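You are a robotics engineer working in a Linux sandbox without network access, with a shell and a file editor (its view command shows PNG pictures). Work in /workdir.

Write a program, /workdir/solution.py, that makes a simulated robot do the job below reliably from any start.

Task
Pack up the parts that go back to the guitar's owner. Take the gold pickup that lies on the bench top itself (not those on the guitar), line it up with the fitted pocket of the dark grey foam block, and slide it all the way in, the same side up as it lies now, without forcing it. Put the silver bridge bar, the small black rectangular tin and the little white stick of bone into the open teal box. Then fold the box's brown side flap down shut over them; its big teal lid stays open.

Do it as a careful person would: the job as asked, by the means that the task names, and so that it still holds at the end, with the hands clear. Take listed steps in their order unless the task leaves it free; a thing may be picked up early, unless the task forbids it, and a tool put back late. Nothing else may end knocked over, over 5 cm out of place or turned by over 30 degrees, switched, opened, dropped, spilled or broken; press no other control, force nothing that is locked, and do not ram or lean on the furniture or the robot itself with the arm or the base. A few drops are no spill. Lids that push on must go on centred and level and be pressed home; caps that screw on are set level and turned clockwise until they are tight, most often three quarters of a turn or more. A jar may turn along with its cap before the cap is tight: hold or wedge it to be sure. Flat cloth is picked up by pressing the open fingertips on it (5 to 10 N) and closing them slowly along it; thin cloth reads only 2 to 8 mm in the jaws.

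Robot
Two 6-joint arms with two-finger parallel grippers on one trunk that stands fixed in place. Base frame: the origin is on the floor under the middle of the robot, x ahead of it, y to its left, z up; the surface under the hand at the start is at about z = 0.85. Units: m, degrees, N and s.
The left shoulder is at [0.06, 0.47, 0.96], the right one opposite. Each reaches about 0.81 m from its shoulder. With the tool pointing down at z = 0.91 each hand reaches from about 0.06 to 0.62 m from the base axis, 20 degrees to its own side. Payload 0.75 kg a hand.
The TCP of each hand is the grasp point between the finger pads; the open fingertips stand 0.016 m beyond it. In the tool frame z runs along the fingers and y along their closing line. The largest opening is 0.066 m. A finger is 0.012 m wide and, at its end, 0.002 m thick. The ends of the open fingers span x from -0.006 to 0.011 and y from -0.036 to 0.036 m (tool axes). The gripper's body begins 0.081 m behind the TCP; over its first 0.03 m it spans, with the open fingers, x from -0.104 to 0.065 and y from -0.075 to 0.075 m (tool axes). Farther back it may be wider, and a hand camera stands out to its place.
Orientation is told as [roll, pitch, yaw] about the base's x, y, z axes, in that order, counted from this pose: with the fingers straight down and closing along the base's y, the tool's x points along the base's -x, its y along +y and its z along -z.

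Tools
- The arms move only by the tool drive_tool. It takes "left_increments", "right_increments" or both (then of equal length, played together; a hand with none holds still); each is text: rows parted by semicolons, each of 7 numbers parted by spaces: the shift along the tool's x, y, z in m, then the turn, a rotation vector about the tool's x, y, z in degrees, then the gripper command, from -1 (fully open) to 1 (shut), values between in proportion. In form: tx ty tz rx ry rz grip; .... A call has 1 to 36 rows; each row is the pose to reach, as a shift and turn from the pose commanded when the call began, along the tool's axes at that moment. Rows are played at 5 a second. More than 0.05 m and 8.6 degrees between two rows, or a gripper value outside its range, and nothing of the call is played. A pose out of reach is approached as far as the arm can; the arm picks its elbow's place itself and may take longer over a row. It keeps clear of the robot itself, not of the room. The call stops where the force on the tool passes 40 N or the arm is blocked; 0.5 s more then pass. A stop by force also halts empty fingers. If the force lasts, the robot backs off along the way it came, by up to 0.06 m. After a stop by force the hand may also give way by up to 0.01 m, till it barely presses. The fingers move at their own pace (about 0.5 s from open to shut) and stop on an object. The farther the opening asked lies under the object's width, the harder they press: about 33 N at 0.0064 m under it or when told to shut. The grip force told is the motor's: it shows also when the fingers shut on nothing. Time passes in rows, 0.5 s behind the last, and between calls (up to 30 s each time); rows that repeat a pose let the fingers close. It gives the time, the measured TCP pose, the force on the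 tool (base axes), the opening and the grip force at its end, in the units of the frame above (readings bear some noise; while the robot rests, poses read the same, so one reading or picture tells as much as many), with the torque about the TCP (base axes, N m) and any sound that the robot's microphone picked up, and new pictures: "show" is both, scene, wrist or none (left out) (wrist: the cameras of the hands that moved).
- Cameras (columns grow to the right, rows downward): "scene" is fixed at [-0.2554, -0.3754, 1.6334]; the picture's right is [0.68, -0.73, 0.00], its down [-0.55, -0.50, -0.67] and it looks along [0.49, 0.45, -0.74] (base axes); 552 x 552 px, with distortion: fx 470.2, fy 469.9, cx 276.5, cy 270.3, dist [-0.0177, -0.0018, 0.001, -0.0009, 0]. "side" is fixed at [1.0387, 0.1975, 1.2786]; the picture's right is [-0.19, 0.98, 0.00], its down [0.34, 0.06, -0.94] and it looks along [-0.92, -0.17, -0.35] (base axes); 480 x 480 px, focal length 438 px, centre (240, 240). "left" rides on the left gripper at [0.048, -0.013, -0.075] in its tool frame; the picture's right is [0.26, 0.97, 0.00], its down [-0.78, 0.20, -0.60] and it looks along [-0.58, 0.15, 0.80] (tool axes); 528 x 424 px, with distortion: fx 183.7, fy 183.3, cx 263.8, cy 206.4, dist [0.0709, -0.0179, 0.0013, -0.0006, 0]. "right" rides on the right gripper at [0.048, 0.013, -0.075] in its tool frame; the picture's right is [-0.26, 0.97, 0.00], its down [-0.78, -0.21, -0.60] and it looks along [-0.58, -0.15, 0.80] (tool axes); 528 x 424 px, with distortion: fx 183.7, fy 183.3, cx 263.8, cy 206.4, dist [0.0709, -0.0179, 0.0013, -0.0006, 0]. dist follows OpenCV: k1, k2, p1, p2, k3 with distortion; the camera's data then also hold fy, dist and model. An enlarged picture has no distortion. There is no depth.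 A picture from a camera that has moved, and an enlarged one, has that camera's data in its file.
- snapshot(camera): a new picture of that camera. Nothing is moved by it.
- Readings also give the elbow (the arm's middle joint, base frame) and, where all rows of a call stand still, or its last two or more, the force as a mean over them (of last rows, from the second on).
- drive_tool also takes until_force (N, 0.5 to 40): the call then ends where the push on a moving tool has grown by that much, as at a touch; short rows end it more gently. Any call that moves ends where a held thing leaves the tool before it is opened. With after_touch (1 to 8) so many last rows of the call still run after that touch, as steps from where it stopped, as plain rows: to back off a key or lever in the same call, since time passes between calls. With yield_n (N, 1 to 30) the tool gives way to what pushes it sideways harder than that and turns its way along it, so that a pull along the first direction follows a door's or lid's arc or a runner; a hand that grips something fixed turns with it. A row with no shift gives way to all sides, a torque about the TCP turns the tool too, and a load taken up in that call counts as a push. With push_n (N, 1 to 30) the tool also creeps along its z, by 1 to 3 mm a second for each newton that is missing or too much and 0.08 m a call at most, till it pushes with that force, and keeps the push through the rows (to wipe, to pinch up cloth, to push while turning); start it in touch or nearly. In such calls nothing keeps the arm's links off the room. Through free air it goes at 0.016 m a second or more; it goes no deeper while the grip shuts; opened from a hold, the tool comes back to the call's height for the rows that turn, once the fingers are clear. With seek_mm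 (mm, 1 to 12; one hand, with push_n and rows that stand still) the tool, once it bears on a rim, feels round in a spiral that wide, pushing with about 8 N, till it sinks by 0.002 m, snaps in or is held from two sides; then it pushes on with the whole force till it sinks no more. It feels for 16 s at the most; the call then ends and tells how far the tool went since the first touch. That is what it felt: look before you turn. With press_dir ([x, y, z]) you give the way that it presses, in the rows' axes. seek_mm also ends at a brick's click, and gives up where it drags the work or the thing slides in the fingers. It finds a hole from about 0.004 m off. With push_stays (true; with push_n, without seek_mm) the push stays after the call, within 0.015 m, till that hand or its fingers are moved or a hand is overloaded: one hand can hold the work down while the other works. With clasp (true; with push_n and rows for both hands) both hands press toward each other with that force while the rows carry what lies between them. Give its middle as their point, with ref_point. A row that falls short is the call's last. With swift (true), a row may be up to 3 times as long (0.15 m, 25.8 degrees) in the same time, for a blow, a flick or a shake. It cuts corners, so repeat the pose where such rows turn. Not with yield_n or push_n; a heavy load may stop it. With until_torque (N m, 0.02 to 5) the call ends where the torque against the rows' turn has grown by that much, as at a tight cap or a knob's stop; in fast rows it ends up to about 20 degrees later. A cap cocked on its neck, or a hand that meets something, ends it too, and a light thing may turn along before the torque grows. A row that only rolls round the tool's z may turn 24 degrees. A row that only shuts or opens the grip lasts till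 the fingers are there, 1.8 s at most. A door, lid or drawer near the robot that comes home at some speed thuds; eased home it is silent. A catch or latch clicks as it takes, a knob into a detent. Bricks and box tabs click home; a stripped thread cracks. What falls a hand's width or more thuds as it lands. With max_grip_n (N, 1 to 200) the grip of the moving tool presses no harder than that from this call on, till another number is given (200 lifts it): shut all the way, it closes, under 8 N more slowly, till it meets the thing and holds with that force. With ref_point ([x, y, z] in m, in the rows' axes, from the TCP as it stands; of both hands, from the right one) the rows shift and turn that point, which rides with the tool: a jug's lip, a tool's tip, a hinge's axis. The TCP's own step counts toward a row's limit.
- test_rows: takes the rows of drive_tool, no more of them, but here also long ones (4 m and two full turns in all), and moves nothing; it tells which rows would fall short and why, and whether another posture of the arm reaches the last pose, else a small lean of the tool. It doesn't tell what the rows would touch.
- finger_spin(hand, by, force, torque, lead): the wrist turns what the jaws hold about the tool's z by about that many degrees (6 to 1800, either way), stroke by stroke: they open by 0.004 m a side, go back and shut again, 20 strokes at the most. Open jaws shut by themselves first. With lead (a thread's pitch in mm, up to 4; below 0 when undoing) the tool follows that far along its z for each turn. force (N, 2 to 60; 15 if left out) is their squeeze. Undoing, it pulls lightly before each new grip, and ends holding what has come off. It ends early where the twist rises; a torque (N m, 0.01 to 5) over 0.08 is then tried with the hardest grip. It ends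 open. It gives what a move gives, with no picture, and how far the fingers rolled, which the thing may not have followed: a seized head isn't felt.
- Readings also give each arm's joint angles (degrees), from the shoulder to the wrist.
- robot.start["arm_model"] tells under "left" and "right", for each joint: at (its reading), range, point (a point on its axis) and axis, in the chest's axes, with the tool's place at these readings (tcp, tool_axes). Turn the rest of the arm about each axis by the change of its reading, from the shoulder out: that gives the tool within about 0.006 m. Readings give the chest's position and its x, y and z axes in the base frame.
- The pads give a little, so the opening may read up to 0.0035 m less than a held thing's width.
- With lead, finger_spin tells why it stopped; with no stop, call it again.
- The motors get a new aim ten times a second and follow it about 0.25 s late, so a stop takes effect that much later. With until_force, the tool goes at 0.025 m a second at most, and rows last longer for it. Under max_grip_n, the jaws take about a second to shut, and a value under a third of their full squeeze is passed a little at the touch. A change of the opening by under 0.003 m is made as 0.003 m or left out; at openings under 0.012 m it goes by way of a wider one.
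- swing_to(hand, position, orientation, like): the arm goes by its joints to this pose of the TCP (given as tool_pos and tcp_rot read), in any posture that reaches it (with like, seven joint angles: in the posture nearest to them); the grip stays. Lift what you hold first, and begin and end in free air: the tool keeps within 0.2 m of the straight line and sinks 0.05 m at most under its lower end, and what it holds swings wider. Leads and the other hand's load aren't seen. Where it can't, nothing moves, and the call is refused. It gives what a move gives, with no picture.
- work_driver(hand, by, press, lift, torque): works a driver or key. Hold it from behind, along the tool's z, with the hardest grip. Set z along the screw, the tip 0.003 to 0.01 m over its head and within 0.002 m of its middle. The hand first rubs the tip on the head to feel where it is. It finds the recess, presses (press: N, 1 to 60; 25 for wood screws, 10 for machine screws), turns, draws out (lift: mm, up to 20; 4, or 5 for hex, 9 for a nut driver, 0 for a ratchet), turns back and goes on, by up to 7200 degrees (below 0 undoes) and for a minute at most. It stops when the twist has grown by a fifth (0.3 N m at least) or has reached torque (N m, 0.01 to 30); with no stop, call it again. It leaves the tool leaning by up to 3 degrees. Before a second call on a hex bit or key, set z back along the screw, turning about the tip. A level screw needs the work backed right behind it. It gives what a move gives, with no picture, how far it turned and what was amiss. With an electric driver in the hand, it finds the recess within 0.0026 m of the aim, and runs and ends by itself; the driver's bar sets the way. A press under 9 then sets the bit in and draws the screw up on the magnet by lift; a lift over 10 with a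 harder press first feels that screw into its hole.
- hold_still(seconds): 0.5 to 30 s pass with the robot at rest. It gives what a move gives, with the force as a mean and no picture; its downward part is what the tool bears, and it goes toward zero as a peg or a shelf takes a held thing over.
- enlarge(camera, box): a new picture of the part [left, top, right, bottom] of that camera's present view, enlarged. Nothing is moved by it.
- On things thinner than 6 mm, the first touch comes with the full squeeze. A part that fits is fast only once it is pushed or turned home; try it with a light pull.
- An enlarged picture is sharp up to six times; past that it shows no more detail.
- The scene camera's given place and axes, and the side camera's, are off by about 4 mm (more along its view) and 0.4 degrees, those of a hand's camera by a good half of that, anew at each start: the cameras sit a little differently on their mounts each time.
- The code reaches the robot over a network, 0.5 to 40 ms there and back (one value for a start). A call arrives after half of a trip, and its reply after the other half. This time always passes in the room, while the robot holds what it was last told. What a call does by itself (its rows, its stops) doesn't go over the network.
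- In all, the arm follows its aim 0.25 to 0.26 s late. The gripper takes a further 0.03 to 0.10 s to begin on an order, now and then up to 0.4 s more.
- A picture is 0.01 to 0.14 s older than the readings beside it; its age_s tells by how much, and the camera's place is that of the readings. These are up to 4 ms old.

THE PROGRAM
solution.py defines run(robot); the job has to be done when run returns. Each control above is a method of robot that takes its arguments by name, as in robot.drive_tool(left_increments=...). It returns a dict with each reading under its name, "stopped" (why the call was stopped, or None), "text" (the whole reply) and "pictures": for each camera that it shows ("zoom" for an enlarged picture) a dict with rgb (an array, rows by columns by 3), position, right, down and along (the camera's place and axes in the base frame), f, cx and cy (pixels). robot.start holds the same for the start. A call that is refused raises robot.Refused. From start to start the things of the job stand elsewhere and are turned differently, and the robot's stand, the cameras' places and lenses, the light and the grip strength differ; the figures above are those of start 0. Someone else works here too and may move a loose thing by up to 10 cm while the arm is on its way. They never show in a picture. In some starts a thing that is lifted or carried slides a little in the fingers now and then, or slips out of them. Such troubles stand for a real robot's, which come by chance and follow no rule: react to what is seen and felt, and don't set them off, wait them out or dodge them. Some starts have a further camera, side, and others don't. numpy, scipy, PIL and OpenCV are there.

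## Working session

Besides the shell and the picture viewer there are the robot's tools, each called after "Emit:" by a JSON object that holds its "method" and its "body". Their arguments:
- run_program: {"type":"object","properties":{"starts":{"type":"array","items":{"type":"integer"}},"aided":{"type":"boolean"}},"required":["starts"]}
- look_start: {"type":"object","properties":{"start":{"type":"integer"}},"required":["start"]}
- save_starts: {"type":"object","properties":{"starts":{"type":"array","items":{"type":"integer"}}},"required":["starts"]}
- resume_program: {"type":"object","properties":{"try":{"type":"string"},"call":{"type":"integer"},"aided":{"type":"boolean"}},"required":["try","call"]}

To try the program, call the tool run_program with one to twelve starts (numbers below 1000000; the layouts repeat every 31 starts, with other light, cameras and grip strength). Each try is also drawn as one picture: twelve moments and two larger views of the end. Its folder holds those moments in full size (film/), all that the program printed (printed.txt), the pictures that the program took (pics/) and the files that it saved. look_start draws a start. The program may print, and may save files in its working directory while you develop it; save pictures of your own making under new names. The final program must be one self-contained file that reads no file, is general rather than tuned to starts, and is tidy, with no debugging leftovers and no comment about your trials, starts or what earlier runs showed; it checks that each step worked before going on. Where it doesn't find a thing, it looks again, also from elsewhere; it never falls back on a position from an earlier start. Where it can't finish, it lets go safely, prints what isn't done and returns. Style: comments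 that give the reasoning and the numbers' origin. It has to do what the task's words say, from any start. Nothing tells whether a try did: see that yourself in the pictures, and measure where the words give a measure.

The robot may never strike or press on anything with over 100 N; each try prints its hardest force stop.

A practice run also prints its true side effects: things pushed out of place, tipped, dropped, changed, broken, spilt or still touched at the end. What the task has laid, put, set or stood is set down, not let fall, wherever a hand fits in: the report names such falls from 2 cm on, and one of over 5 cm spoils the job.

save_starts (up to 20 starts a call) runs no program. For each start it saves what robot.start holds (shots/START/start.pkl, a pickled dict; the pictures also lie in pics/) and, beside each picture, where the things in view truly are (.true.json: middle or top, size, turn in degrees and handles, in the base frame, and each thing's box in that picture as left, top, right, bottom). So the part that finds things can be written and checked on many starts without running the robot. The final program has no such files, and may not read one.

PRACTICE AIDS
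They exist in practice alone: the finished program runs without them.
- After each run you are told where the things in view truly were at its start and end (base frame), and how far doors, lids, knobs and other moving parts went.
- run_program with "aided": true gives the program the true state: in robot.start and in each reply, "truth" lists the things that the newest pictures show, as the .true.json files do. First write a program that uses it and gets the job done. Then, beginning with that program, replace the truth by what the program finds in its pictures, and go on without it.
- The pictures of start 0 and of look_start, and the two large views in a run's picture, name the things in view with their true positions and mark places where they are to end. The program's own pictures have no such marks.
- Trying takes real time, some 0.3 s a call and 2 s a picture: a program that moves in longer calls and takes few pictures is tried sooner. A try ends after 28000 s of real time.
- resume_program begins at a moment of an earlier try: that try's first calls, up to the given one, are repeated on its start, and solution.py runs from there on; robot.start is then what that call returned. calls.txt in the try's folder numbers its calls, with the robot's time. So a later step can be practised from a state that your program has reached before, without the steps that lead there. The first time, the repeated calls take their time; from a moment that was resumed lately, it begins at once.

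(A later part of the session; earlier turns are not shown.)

```bash
cd /workdir && ls && wc -l src/*.py && cat dev/mk.sh && cat src/h_job.py
```

```text
dev
pics
runs
shots
solution.py
src
start0
tmp
   78 src/a_head.py
  196 src/b_arm.py
  256 src/c_view.py
  153 src/d_things.py
  231 src/e_hand.py
  182 src/f_plan.py
  205 src/g_eyes.py
  396 src/h_job.py
 1697 total
#!/bin/sh
cd /workdir; cat src/*.py "$@" > solution.py; python3 -c "import ast;ast.parse(open('solution.py').read())"


# ----------------------------------------------------------------------------
# The job
# ----------------------------------------------------------------------------

# Views for calibration: share of the usual distance, and outward lean, sideways lean and spin in degrees.
STUDY_VIEWS = [(1.35, 0, 0, 0), (0.9, -10, 22, 60), (0.9, -10, -22, -70), (0.8, 25, 0, -20),
               (1.1, 10, 15, -40), (1.1, 10, -15, 40), (1.25, 0, 0, 90)]
TRIES = 10
SHUT = 6 * DEG  # the angle of a flap that lies flat is measured to about 2 degrees


class Job:
    def __init__(self, robot):
        self.cameras = [Camera(robot, name) for name in ("scene", "side") if name in robot.start["pictures"]]
        self.things = make_things(bench_edge(self.cameras[0].plain))
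        self.box, self.foam, self.pickup, *self.parts = self.things
        self.left, self.right = (Hand(robot, side, self.things) for side in ("left", "right"))
        self.hand = self.left  # only one hand is over the work at a time

    # ---- Getting ready

    def rest_posture(self, hand):
        """Drawn in before its own shoulder, above the box's lid and out of the other's way."""
        return hand.joints_for(shift(0.25, 1.05 * hand.shoulder[1], TABLE + 0.25) @ DOWN)

    def park(self):
        hand = self.hand
        if hand.load:
            self.put_back()
        hand.travel(self.rest_posture(hand))
        hand.set_opening(WIDE_OPEN)

    def use(self, hand):
        if hand is not self.hand:
            self.park()
            self.hand = hand
        if not hand.calibrated:
            self.study(self.foam if hand is self.left else self.box, 4)
        return hand

    def wake(self):
        """Rise clear of the lid, whose place is not known yet, and find the cameras' true seats."""
        for self.hand in (self.right, self.left):
            hand = self.hand
            hand.follow([next(hand.exits(hand.q, TABLE + 0.27))[1], self.rest_posture(hand)])
            sightings = [hand.sight_fingers()]
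            for spin in (60, -60):  # a dark thing behind the fingers can blot out their edges
                if best_of(sightings).support < 0.9:
                    hand.follow([self.rest_posture(hand) + (0, 0, 0, 0, 0, spin * DEG)])
                    sightings.append(hand.sight_fingers())
            hand.mount = inverse(best_of(sightings).pose) @ hand.mount

    def survey(self):
        """A first idea of where the things lie; each is looked at closely before it is touched."""
        for thing in self.things:
            for camera in self.cameras:
                if thing.pose is None:
                    thing.pose = self.overlook(thing, thing.zone, camera)
        if self.box.pose is None:  # nothing low may be approached before the tall lid is found
            self.locate(self.box)

    def study(self, thing, count):
        """Look at a thing from several sides. That the looks must agree calibrates the arm there."""
        hand, looks = self.hand, []
        if thing.pose is None:
            self.locate(thing)
        anchor = thing.pose[:2, 3]
        for share, *angles in STUDY_VIEWS:
            hand.travel(hand.vantage(thing.marks(), share * thing.distance, *angles, ignore=[thing]))
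            look = as_look(hand, thing, spot(hand, thing, 0.08) or self.locate(thing))
            for looks in (looks + [look], [look]):  # it may have been moved, or a look was wrong
                hand.studies[thing] = anchor, looks
                offset, pose, worst = hand.calibrate()
                if worst < 6:
                    break
            hand.offset, thing.pose = offset, pose
            if len(looks) == count:
                hand.calibrated, thing.seen_by = True, hand
                return
        del hand.studies[thing]
        raise Trouble(f"the {hand.side} hand's looks at the {thing.name} do not agree")

    def prepare(self, hand, thing, count):
        """The arm's errors change across the bench, so it is calibrated wherever it is to work."""
        self.use(hand)
        if thing not in hand.studies:
            self.study(thing, count)

    # ---- Looking

    def overlook(self, thing, zone, camera):
        """Search the zone with a fixed camera."""
        def look(points):
            view = camera.zoom(points)
            self.left.hide_arm(view)
            self.right.hide_arm(view)
            return view

        return sweep(thing, self.things, zone, look)

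    def scan(self, thing, point, distance):
        """Search the bench around the point with the hand's camera."""
        try:
            posture = self.hand.vantage(np.array([[*point[:2], TABLE + 0.01]]), distance, ignore=[thing])
        except Trouble:
            return None
        self.hand.travel(posture)
        return sweep(thing, self.things, around(point, 0.55 * distance), self.hand.look, self.hand)

    def guesses(self, thing):
        """Places where the thing may be: where it was, then wherever a camera finds its like."""
        last = thing.pose
        yield last
        if last is not None:  # it is moved by 10 cm at the most, and seldom bounces farther
            yield self.scan(thing, last[:3, 3], 0.25)
        zone = thing.zone + [(0, 0.04), (-0.08, 0.08)]
        for camera in self.cameras:
            yield self.overlook(thing, zone, camera)
        points = np.transpose(grid(zone[0].mean() + np.array([-0.08, 0.08]),
                                   np.linspace(*zone[1] + (0.08, -0.08), 4), [TABLE]))
        if thing is not self.box and self.box.pose is not None:  # in it, and under its lid and flap
            sides = np.array([(0, 0, 0), (1, 0, 0), (-1, 0, 0), (0, 1, 0), (0, -1, 0)])
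            points = np.vstack([points, carry(self.box.pose, 0.09 * sides)])
        middle = zone.mean(1) if last is None else last[:2, 3]
        for point in sorted(points, key=lambda point: np.linalg.norm(point[:2] - middle)):
            yield self.scan(thing, point, 0.2 if thing.small else 0.26)

    def inspect(self, thing, radius):
        """Go and look closely at the thing's supposed place. Returns the sighting or None."""
        try:
            posture = self.hand.vantage(thing.marks(), thing.distance, ignore=[thing])
        except Trouble:
            return None
        self.hand.travel(posture)
        return spot(self.hand, thing, radius)

    def locate(self, thing):
        """A fresh, close sighting of the thing."""
        hand, last = self.hand, thing.pose
        fit = last is not None and hand.faces(thing) and spot(hand, thing)
        if fit:
            return fit
        for guess in self.guesses(thing):
            if guess is not None:
                thing.pose, thing.seen_by = guess, None
                fit = self.inspect(thing, 0.05)
                if fit:
                    return fit
                thing.pose = last
        thing.pose = None if thing.small else last
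        raise Trouble(f"the {thing.name} is not to be seen")

    def check_stayed(self, thing, planned):
        """A look on the way: someone may have moved the thing since the plan was made."""
        hand, posture = self.hand, self.hand.q
        seen = spot(hand, thing)
        # From close above, the fingers may hide the box's rim, and its floor's edges may pass for it.
        trusted = seen and (seen.support > 0.7 or apart(thing, thing.pose, planned) < 6 * MM)
        stepped_back = thing is self.box and not trusted
        if stepped_back:
            thing.pose = planned
            seen = self.inspect(thing, 0.1)
        if not seen:
            if hand.load:  # nothing is carried about on a search
                self.put_back()
            self.locate(thing)
            raise Trouble(f"the {thing.name} had to be looked for")
        if apart(thing, thing.pose, planned) > 12 * MM:
            raise Trouble(f"the {thing.name} is not where it was")
        if stepped_back:
            hand.travel(posture)

    def in_box(self, part):
        return part.pose is not None and over(self.box, part.pose[None, :3, 3])[0]

    # ---- Taking and letting go

    def press(self, tool):
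        """Bring the shut fingertips to the tool pose and on down till they press lightly. Returns the depth."""
        hand = self.hand
        hand.set_opening(0)
        hand.travel(hand.joints_for(tool @ shift(z=-HOVER[1])))
        hand.go_straight(tool @ shift(z=-HOVER[2:4]))
        hand.settle(hand.joints_for(tool @ shift(z=-HOVER[3])))
        for depth in np.arange(4, 25, 2) * MM:
            if hand.touch_down(hand.joints_for(shift(z=-depth) @ tool)) > 2.5 * MM:  # about 10 N
                break
        return depth

    def drag(self, thing):
        """Press on the thing and slide it out to where the fingers fit round it."""
        hand = self.hand
        path = plan_dragging(hand, thing, plan_pressing(hand, thing))
        depth = self.press(path[0])
        thing.pose, thing.handled = path[-1] @ inverse(path[0]) @ thing.pose, True
        hand.go_straight(shift(z=-depth) @ path, 0.004, free=False)

    def take(self, thing, onward=None):
        hand, planned = self.hand, thing.pose
        try:
            grasp, width = plan_grasp(hand, thing, onward)
        except Trouble:
            self.drag(thing)
            raise
        hand.set_opening(width + FINGER_ROOM)
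        hand.travel(hand.joints_for(planned @ grasp @ shift(z=-HOVER[0])))
        leaning = planned[2, 2] < np.cos(10 * DEG)  # then what it leans on hides part of it from here
        for height in HOVER[2:4]:
            if not (leaning or spot(hand, thing)) or apart(thing, thing.pose, planned) > 12 * MM:
                raise Trouble(f"the {thing.name} is not where it was")
            hand.go_straight([thing.pose @ grasp @ shift(z=-height)])
        hand.settle(hand.joints_for(thing.pose @ grasp @ shift(z=-HOVER[3])))
        if hand.touch_down(hand.joints_for(thing.pose @ grasp)) > 5 * MM:
            raise Trouble(f"the fingers landed on something at the {thing.name}")
        hand.set_opening(0)
        thing.handled = True
        if not max(width - 5 * MM, MM) < hand.width < width + 4 * MM:  # the pads give by up to 3.5 mm
            raise Trouble(f"the fingers missed the {thing.name}")
        hand.load, hand.hold, hand.origin = thing, inverse(grasp), thing.pose @ grasp
        thing.pose, thing.fallen = None, False
        hand.go_straight(hand.origin @ shift(z=-np.array([0.015, LIFT])))

    def let_go(self, floor):
        """Open the fingers a little; the load stays below them, on a floor of that height."""
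        hand = self.hand
        hand.set_opening(min(max(hand.width + RELEASE + 2 * MM, 13 * MM), WIDE_OPEN))
        hand.load.pose, hand.load.seen_by = level(hand.pose @ hand.hold, floor), None
        hand.load = None

    def put_back(self):
        """Set the load down where it was taken."""
        hand = self.hand
        above = hand.origin @ shift(z=-LIFT)
        floor = (hand.origin @ hand.hold)[2, 3]
        hand.travel(hand.joints_for(above))
        hand.touch_down(hand.joints_for(hand.origin))
        self.let_go(floor)
        hand.go_straight([above])

    # ---- The steps

    def seat_pickup(self):
        hand, foam, pickup = self.use(self.left), self.foam, self.pickup

        def onward(hold):
            try:
                return plan_seating(hand, foam, hold)[1]
            except Trouble:
                return np.inf

        if not hand.load:
            # Only a look from straight above tells how a pickup lies in the pocket's mouth.
            if pickup.handled and is_seated(hand, pickup, (self.inspect(foam, 0.05) or self.locate(foam)).pose):
                return
            self.locate(pickup)
            if is_entered(pickup.pose, foam.pose):
                self.press(plan_pressing(hand, pickup))
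                raise Trouble("the pickup had stuck on its way down the pocket")
            self.take(pickup, onward)
        try:
            sight_load(hand)
            way, _ = plan_seating(hand, foam, hand.hold)
        except Trouble:  # it has slid too far in the fingers: take it afresh
            self.put_back()
            raise
        planned = foam.pose
        hand.travel(hand.joints_for(planned @ way[0] @ inverse(hand.hold)))
        for step in way[1:3]:  # the camera sees pocket and pickup together, so its own errors cancel
            self.check_stayed(foam, planned)
            sight_load(hand)
            tool = foam.pose @ step @ inverse(hand.hold)
            hand.go_straight([tool], 0.005)
            hand.settle(hand.joints_for(tool))
        tools = foam.pose @ way @ inverse(hand.hold)
        try:
            hand.go_straight(tools[3:-1], 0.002, free=False)
            hand.touch_down(hand.joints_for(tools[-1]))
        finally:  # drawn out again, the pickup could lift the block with it
            self.let_go(TABLE + POCKET_FLOOR * MM)
        foam.pose = foam.pose @ shift(*way[-1, :2, 3])
        hand.draw_back(0.05)
        if not is_seated(hand, pickup, self.locate(foam).pose):
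            raise Trouble("the pickup has not slid all the way in")

    def pack(self, part):
        hand, box = self.use(self.right), self.box
        if hand.load not in (None, part):
            self.put_back()
        if not hand.load:
            self.locate(part)
            if self.in_box(part) and not part.fallen:
                return
            part.fallen = False  # what fell into the box gets one try at being laid down properly
            self.take(part)
        path, planned = plan_placing(hand, box), box.pose
        hand.travel(hand.joints_for(planned @ path[0]))
        self.check_stayed(box, planned)
        hand.go_straight(box.pose @ path[:-1])
        if hand.touch_down(hand.joints_for(box.pose @ path[-1])) > 12 * MM:
            raise Trouble(f"the {part.name} has not reached the box's floor")
        self.let_go(TABLE + BOX_FLOOR * MM)
        hand.go_straight(box.pose @ path[-2::-1])
        hand.set_opening(hand.opening + 0.015)
        self.locate(part)
        if not self.in_box(part):
            raise Trouble(f"the {part.name} is not in the box")

    def look_at_flap(self):
        """Its angle, seen from a slant across the hinge, where the height of its edge shows."""
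        hand, box = self.hand, self.box
        hand.set_opening(WIDE_OPEN)
        for slant in (20, -20, 0):
            across = (hand.heading(box.pose[:3, 3]).T @ box.pose)[:2, 0]
            hand.travel(hand.vantage(box.marks(), 0.14, *slant * across * np.sign(across[0]), ignore=[box]))
            angle = flap_angle(hand, box)
            if angle is not None:
                return angle
        self.locate(box)
        raise Trouble("the flap cannot be made out")

    def fold_flap(self):
        box, angle = self.box, self.look_at_flap()
        if angle < SHUT:
            return
        hand, path = plan_folding((self.hand, self.left if self.hand is self.right else self.right), box, angle)
        if hand is not self.hand:
            self.use(hand)
            self.look_at_flap()
        planned = box.pose
        hand.set_opening(0)
        hand.travel(hand.joints_for(planned @ path[0]))
        self.check_stayed(box, planned)
        hand.go_straight(box.pose @ path[:3])
        hand.go_straight(box.pose @ path[3:], 0.006, free=False)
        hand.play([hand.command] * 4)  # a moment for the fold to set
        box.shape, box.solids = box_shape(0), box_solids(0)
        hand.draw_back(0.04)
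        if self.look_at_flap() > SHUT:
            raise Trouble("the flap is not shut")

    # ---- Trying again

    def recover(self):
        """After trouble: note a lost load, and draw back from whatever is near."""
        hand = self.hand
        if hand.load:
            hand.set_opening(0)
            if hand.width < 2 * MM:
                hand.load.fallen = True
                self.let_go(TABLE)
        elif hand.opening == 0 and hand.width > MM:  # shut on something that it should not hold
            hand.set_opening(min(hand.width + FINGER_ROOM, WIDE_OPEN))
        depth = TABLE + 0.085 - hand.pose[2, 3]
        if depth > 0:
            hand.draw_back(depth)
        if not hand.load and hand.clearance(hand.q[None], WIDE_OPEN) > 0:
            hand.set_opening(WIDE_OPEN)  # out of the camera's way

    def persist(self, step, *arguments, tries=TRIES):
        """Repeat a step till it works. Each step starts from what it finds."""
        for attempt in range(tries + 1):
            try:
                if attempt:
                    self.recover()
                if attempt < tries:
                    step(*arguments)
                    return True
            except Trouble as trouble:
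                print(f"Trouble: {trouble}.")
        return False

    def run(self):
        """Returns what is not done."""
        self.persist(self.wake)
        self.persist(self.survey, tries=2)
        self.persist(self.prepare, self.left, self.box, 2, tries=2)
        self.persist(self.prepare, self.left, self.pickup, 3, tries=2)
        undone = [] if self.persist(self.seat_pickup) else ["the pickup is not seated in the foam"]
        for part in self.parts:  # all three are seen closely first, so that taking one does not knock another
            self.persist(self.prepare, self.right, part, 3, tries=2)
        # The second round looks at each part once more before the flap hides it.
        packed = {part: self.persist(self.pack, part, tries=tries) for tries in (TRIES, 2) for part in self.parts}
        undone += [f"the {part.name} is not seen in the box" for part in self.parts if not packed[part]]
        left_out = self.hand.load or any(part.pose is not None and not self.in_box(part) for part in self.parts)
        if left_out or not self.persist(self.fold_flap):
            undone.append("the flap is not shut")
        if not self.persist(self.park, tries=3):
            undone.append("the hand is not clear")
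        return undone


def run(robot):
    undone = Job(robot).run()
    print("Not done: " + "; ".join(undone) + "." if undone else "Done.")
```

```bash
cd /workdir && cat src/a_head.py src/b_arm.py
```

```text
"""Seat the gold pickup in the foam, pack bridge, tin and bone into the box, and fold its flap shut.

Each thing is found by fitting the edges of its known shape to pictures: roughly with
the fixed cameras, then closely with a hand's camera, and once more on the way to it,
since someone may have moved it. The motors misread the arms by some degrees, so each
arm is first calibrated from several looks at the things themselves. The left hand
seats the pickup, the right hand packs the box, and whichever has more room folds the
flap. Every step ends with a look at its result and is repeated if it did not work.
"""

import numpy as np
import cv2
from scipy.optimize import least_squares
from scipy.spatial.transform import Rotation

TABLE = 0.85  # height of the bench top
MM = 0.001
DEG = np.pi / 180
WIDE_OPEN = 0.066


class Trouble(Exception):
    """A step did not work out; the text says why."""


# ----------------------------------------------------------------------------
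# Poses are 4 x 4 matrices. Every helper also takes whole stacks of them.
# ----------------------------------------------------------------------------

def shift(x=0.0, y=0.0, z=0.0):
    x, y, z = np.broadcast_arrays(x, y, z)
    pose = np.tile(np.eye(4), x.shape + (1, 1))
    pose[..., 0, 3], pose[..., 1, 3], pose[..., 2, 3] = x, y, z
    return pose


def turn(axis, angle):
    i, j = {"x": (1, 2), "y": (2, 0), "z": (0, 1)}[axis]
    pose = np.tile(np.eye(4), np.shape(angle) + (1, 1))
    pose[..., i, i] = pose[..., j, j] = np.cos(angle)
    pose[..., j, i], pose[..., i, j] = np.sin(angle), -np.sin(angle)
    return pose


def flat(x, y, yaw, z=TABLE):
    """Pose of a thing that lies level."""
    return shift(x, y, z) @ turn("z", yaw)


def nudge(step):
    """Pose from three shifts and a rotation vector."""
    pose = shift(*step[:3])
    pose[:3, :3] = Rotation.from_rotvec(step[3:]).as_matrix()
    return pose


def as_step(pose):
    """The reverse of nudge."""
    return np.concatenate([pose[..., :3, 3], Rotation.from_matrix(pose[..., :3, :3]).as_rotvec()], -1)


def carry(pose, points):
    return points @ np.swapaxes(pose[..., :3, :3], -1, -2) + pose[..., None, :3, 3]


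def yaw_of(pose):
    return np.arctan2(pose[..., 1, 0], pose[..., 0, 0])


def grid(*axes):
    """Every combination of the given values, as one flat array per axis."""
    return [a.ravel() for a in np.meshgrid(*axes, indexing="ij")]


inverse = np.linalg.inv
CORNERS = np.transpose(grid(*[(-1, 1)] * 3))  # of a cube
DOWN = turn("y", np.pi)  # the tool at roll, pitch, yaw = 0
TIP = shift(3 * MM, 0, 16 * MM)  # the middle between the fingertips, in the tool frame


# ----------------------------------------------------------------------------
# The arm
# ----------------------------------------------------------------------------

class Arm:
    """One arm in joint angles: waist, shoulder, elbow, forearm roll, wrist, spin.

    The motors read some degrees beside the true angles. That offset is found
    with the hand camera (calibrate); every pose outside this class is a true one.
    """

    # The told ranges less a margin; elbow and wrist stay clear of straight,
    # where the robot could flip into another posture.
    LOW = np.array([-150, -65, 14, -80, 14, -163]) * DEG
    HIGH = np.array([150, 76, 150, 80, 117, 163]) * DEG
    # Friction holds a joint about this far behind its command, whichever way it goes.
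    BAND = np.array([0.12, 0.95, 0.4, 0.1, 0.15, 0.1]) * DEG
    # Usual size of the six joint offsets and of the shoulder's and elbow's sag.
    OFFSET_SPREAD = np.array([0.8, 1.1, 1.4, 2.5, 2.5, 3, 0.7, 0.8]) * DEG

    def __init__(self, robot, side):
        self.robot, self.side = robot, side
        model = robot.start["arm_model"][side]
        shoulder, elbow, wrist = np.array(model["point"])[[1, 3, 5]]
        self.shoulder = shoulder + robot.start["chest position"]
        self.links = [np.linalg.norm(d) for d in
                      (elbow - shoulder, wrist - elbow, model["tcp"] - wrist)]
        self.offset = np.zeros(8)
        self.opening = WIDE_OPEN
        self.note(robot.start)
        self.command = self.motors.copy()
        # A motor rests droop + band * slack short of its command; slack is the way it went last.
        self.slack = np.zeros(6)
        self.lags = np.c_[np.zeros(6), self.BAND]  # droop and band, for each joint
        self.lag_covariance = np.array([np.diag([0.5 * DEG, band / 4]) ** 2 for band in self.BAND])
        self.studies = {}  # for each thing looked at to calibrate: where it was thought to be, and the looks

    def frames(self, q):
        """Poses of the forearm (at the elbow) and of the tool."""
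        q = np.moveaxis(q, -1, 0)
        forearm = (shift(*self.shoulder) @ turn("z", q[0]) @ turn("y", q[1])
                   @ shift(z=self.links[0]) @ turn("y", q[2]))
        return forearm, (forearm @ shift(z=self.links[1]) @ turn("z", q[3])
                         @ turn("y", q[4]) @ turn("z", q[5]) @ shift(z=self.links[2]))

    def pose_at(self, q):
        return self.frames(q)[1]

    def joints_for(self, pose):
        """Closed-form inverse kinematics; too far a pose gives a straight elbow."""
        a, b, c = self.links
        x, y, z = np.moveaxis(pose[..., :3, 3] - c * pose[..., :3, 2] - self.shoulder, -1, 0)
        waist = np.arctan2(y, x)
        elbow = np.arccos(np.clip((x * x + y * y + z * z - a * a - b * b) / (2 * a * b), -1, 1))
        lean = np.arctan2(np.hypot(x, y), z) - np.arctan2(b * np.sin(elbow), a + b * np.cos(elbow))
        m = turn("y", -lean - elbow) @ turn("z", -waist) @ pose
        return np.stack([waist, lean, elbow, np.arctan2(m[..., 1, 2], m[..., 0, 2]),
                         np.arccos(np.clip(m[..., 2, 2], -1, 1)),
                         np.arctan2(m[..., 2, 1], -m[..., 2, 0])], -1)

    def error(self, q, offset=None):
        """True angles less motor angles. Sag grows with the link's lever."""
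        offset = self.offset if offset is None else offset
        fore = np.sin(q[..., 1] + q[..., 2])
        error = np.zeros_like(q) + offset[:6]
        error[..., 1] += offset[6] * (np.sin(q[..., 1]) + fore - 1.3)
        error[..., 2] += offset[7] * (fore - 0.9)
        return error

    def spare(self, q):
        """How far the joint nearest to a limit is from it; below 0 is out of reach."""
        motors = q - self.error(q)
        return np.minimum(motors - self.LOW, self.HIGH - motors).min(-1)

    @property
    def q(self):
        return self.motors + self.error(self.motors)

    @property
    def pose(self):
        return self.pose_at(self.q)

    def note(self, reply):
        self.read = shift(*reply[self.side + "_tool_pos"])
        self.read[:3, :3] = Rotation.from_euler(
            "xyz", reply[self.side + "_tcp_rot"], degrees=True).as_matrix() @ DOWN[:3, :3]
        self.motors = self.joints_for(self.read)
        self.width = reply[self.side + "_width"]

    def play(self, commands):
        """One drive_tool call through the given motor angles."""
        back = inverse(self.pose_at(self.command))
        steps = as_step(back @ self.pose_at(np.array(commands)))
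        grip = np.clip(1 - 2 * self.opening / WIDE_OPEN, -1, 1)
        rows = "; ".join(" ".join(f"{v:.5f}" for v in (*s[:3], *s[3:] / DEG, grip)) for s in steps)
        try:
            reply = self.robot.drive_tool(**{self.side + "_increments": rows})
        except self.robot.Refused as refusal:
            raise Trouble(f"a move of the {self.side} arm was refused ({refusal})")
        self.note(reply)
        self.command = commands[-1]
        if reply["stopped"]:
            self.command, self.slack = self.motors, np.zeros(6)
            raise Trouble(f"the {self.side} arm was stopped ({reply['stopped']})")

    def set_opening(self, opening):
        self.opening = opening
        self.play([self.command] * 2)

    def subdivide(self, path, stride):
        """Even steps along a path of joint angles: stride metres or 7 degrees at most."""
        fine = np.vstack([path[0], *(np.linspace(a, b, 20)[1:] for a, b in zip(path, path[1:]))])
        poses = self.pose_at(fine)
        moved, turned = np.linalg.norm(as_step(inverse(poses[:-1]) @ poses[1:]).reshape(-1, 2, 3), axis=2).T
        length = np.r_[0, np.cumsum(np.maximum(moved / stride, turned / (7 * DEG)) + 1e-9)]
        marks = np.linspace(0, length[-1], int(length[-1]) + 2)
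        return np.stack([np.interp(marks, length, joint) for joint in fine.T], 1)

    def follow(self, path, stride=0.025, free=True):
        """Go through the true joint angles of path, stride metres a row.

        What is left over after a free move is made up for from then on. A move into
        contact teaches nothing: the soft arm just presses, with 1 to 4 N for each
        millimetre that it is held back.
        """
        aims = self.subdivide(np.vstack([self.q, path]), stride)
        ease = np.array([[0.6], [0.9], [1]])  # so that the joints do not coast past the end
        aims = np.vstack([aims[1:-1], aims[-2] + ease * (aims[-1] - aims[-2])])
        aims -= self.error(aims - self.error(aims))
        for part in np.array_split(aims, -(-len(aims) // 22)):  # 22 rows turn under 180 degrees
            before, commands = self.motors, []
            for last, aim in zip([before, *part], part):
                self.slack = np.clip(self.slack + (aim - last) / (0.03 * DEG), -1, 1)
                commands.append(aim + self.lags[:, 0] + self.lags[:, 1] * self.slack)
            self.play([(self.command + commands[0]) / 2, *commands])  # a half step, as the lags may have jumped
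            if free:
                self.learn(aim - self.motors, np.abs(self.motors - before)[:3].max())

    def learn(self, left_over, travelled):
        """One Kalman step for each joint. The band is steady; the droop drifts with the posture."""
        way = np.c_[np.ones(6), self.slack]
        self.lag_covariance[:, 0, 0] += (0.1 * DEG + 0.007 * travelled) ** 2
        gain = (self.lag_covariance @ way[..., None])[..., 0]
        gain /= ((gain * way).sum(1, keepdims=True) + (0.1 * DEG) ** 2)
        self.lags += gain * np.clip(left_over, -1.5 * DEG, 1.5 * DEG)[:, None]
        self.lag_covariance -= gain[..., None] * (way[:, None] @ self.lag_covariance)

    def miss(self, q):
        """From the fingertips to where they would be at q."""
        return (self.pose_at(q) @ TIP - self.pose @ TIP)[:3, 3]

    def settle(self, q, within=MM):
        for _ in range(4):
            if np.linalg.norm(self.miss(q)) < within:
                break
            self.follow([q], 0.005)

    def touch_down(self, q):
        """Go on to q, where something may be met; returns how far above q the tool stays.

        Friction can hold the tool some millimetres short just as a touch does, so a
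        miss of that size is pushed once more, by 4 mm at the most.
        """
        self.follow([q], 0.005, free=False)
        above = -self.miss(q)[2]
        if 1.2 * MM < above < 12 * MM:
            self.follow([q + (q - self.q) * min(1, 4 * MM / above)], 0.005, free=False)
        return -self.miss(q)[2]

    def calibrate(self):
        """Find the offsets with which all looks at a thing show it lying level in one place.

        A look holds the motor angles, the thing's pose in the tool frame and its
        covariance. No look can tell the waist's offset, so each thing is tied loosely to
        where it was thought to be. Returns the offsets, and of the thing that was
        studied last its pose and its looks' worst miss in standard deviations.
        """
        anchors, groups = zip(*self.studies.values())
        motors, seen, covariance = (np.array(part) for part in zip(*(look for looks in groups for look in looks)))
        group = np.repeat(range(len(groups)), [len(looks) for looks in groups])
        whiten = inverse(np.linalg.cholesky(covariance))

        def poses(offset):
            return self.pose_at(motors + self.error(motors, offset)) @ seen

        def misses(v):
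            places = v[8:].reshape(-1, 3)
            steps = whiten @ as_step(inverse(poses(v[:8])) @ flat(*places.T)[group])[..., None]
            strays = np.arctan((places[:, :2] - anchors) / (8 * MM)) / np.sqrt(len(groups))
            return np.r_[strays.ravel(), v[:8] / self.OFFSET_SPREAD, steps.ravel()]

        rough = poses(self.offset)[np.searchsorted(group, range(len(groups)))]
        fit = least_squares(misses, np.r_[self.offset, np.c_[rough[:, :2, 3], yaw_of(rough)].ravel()], x_scale=0.01)
        return fit.x[:8], flat(*fit.x[-3:]), np.abs(fit.fun[-6 * len(groups[-1]):]).max()
```

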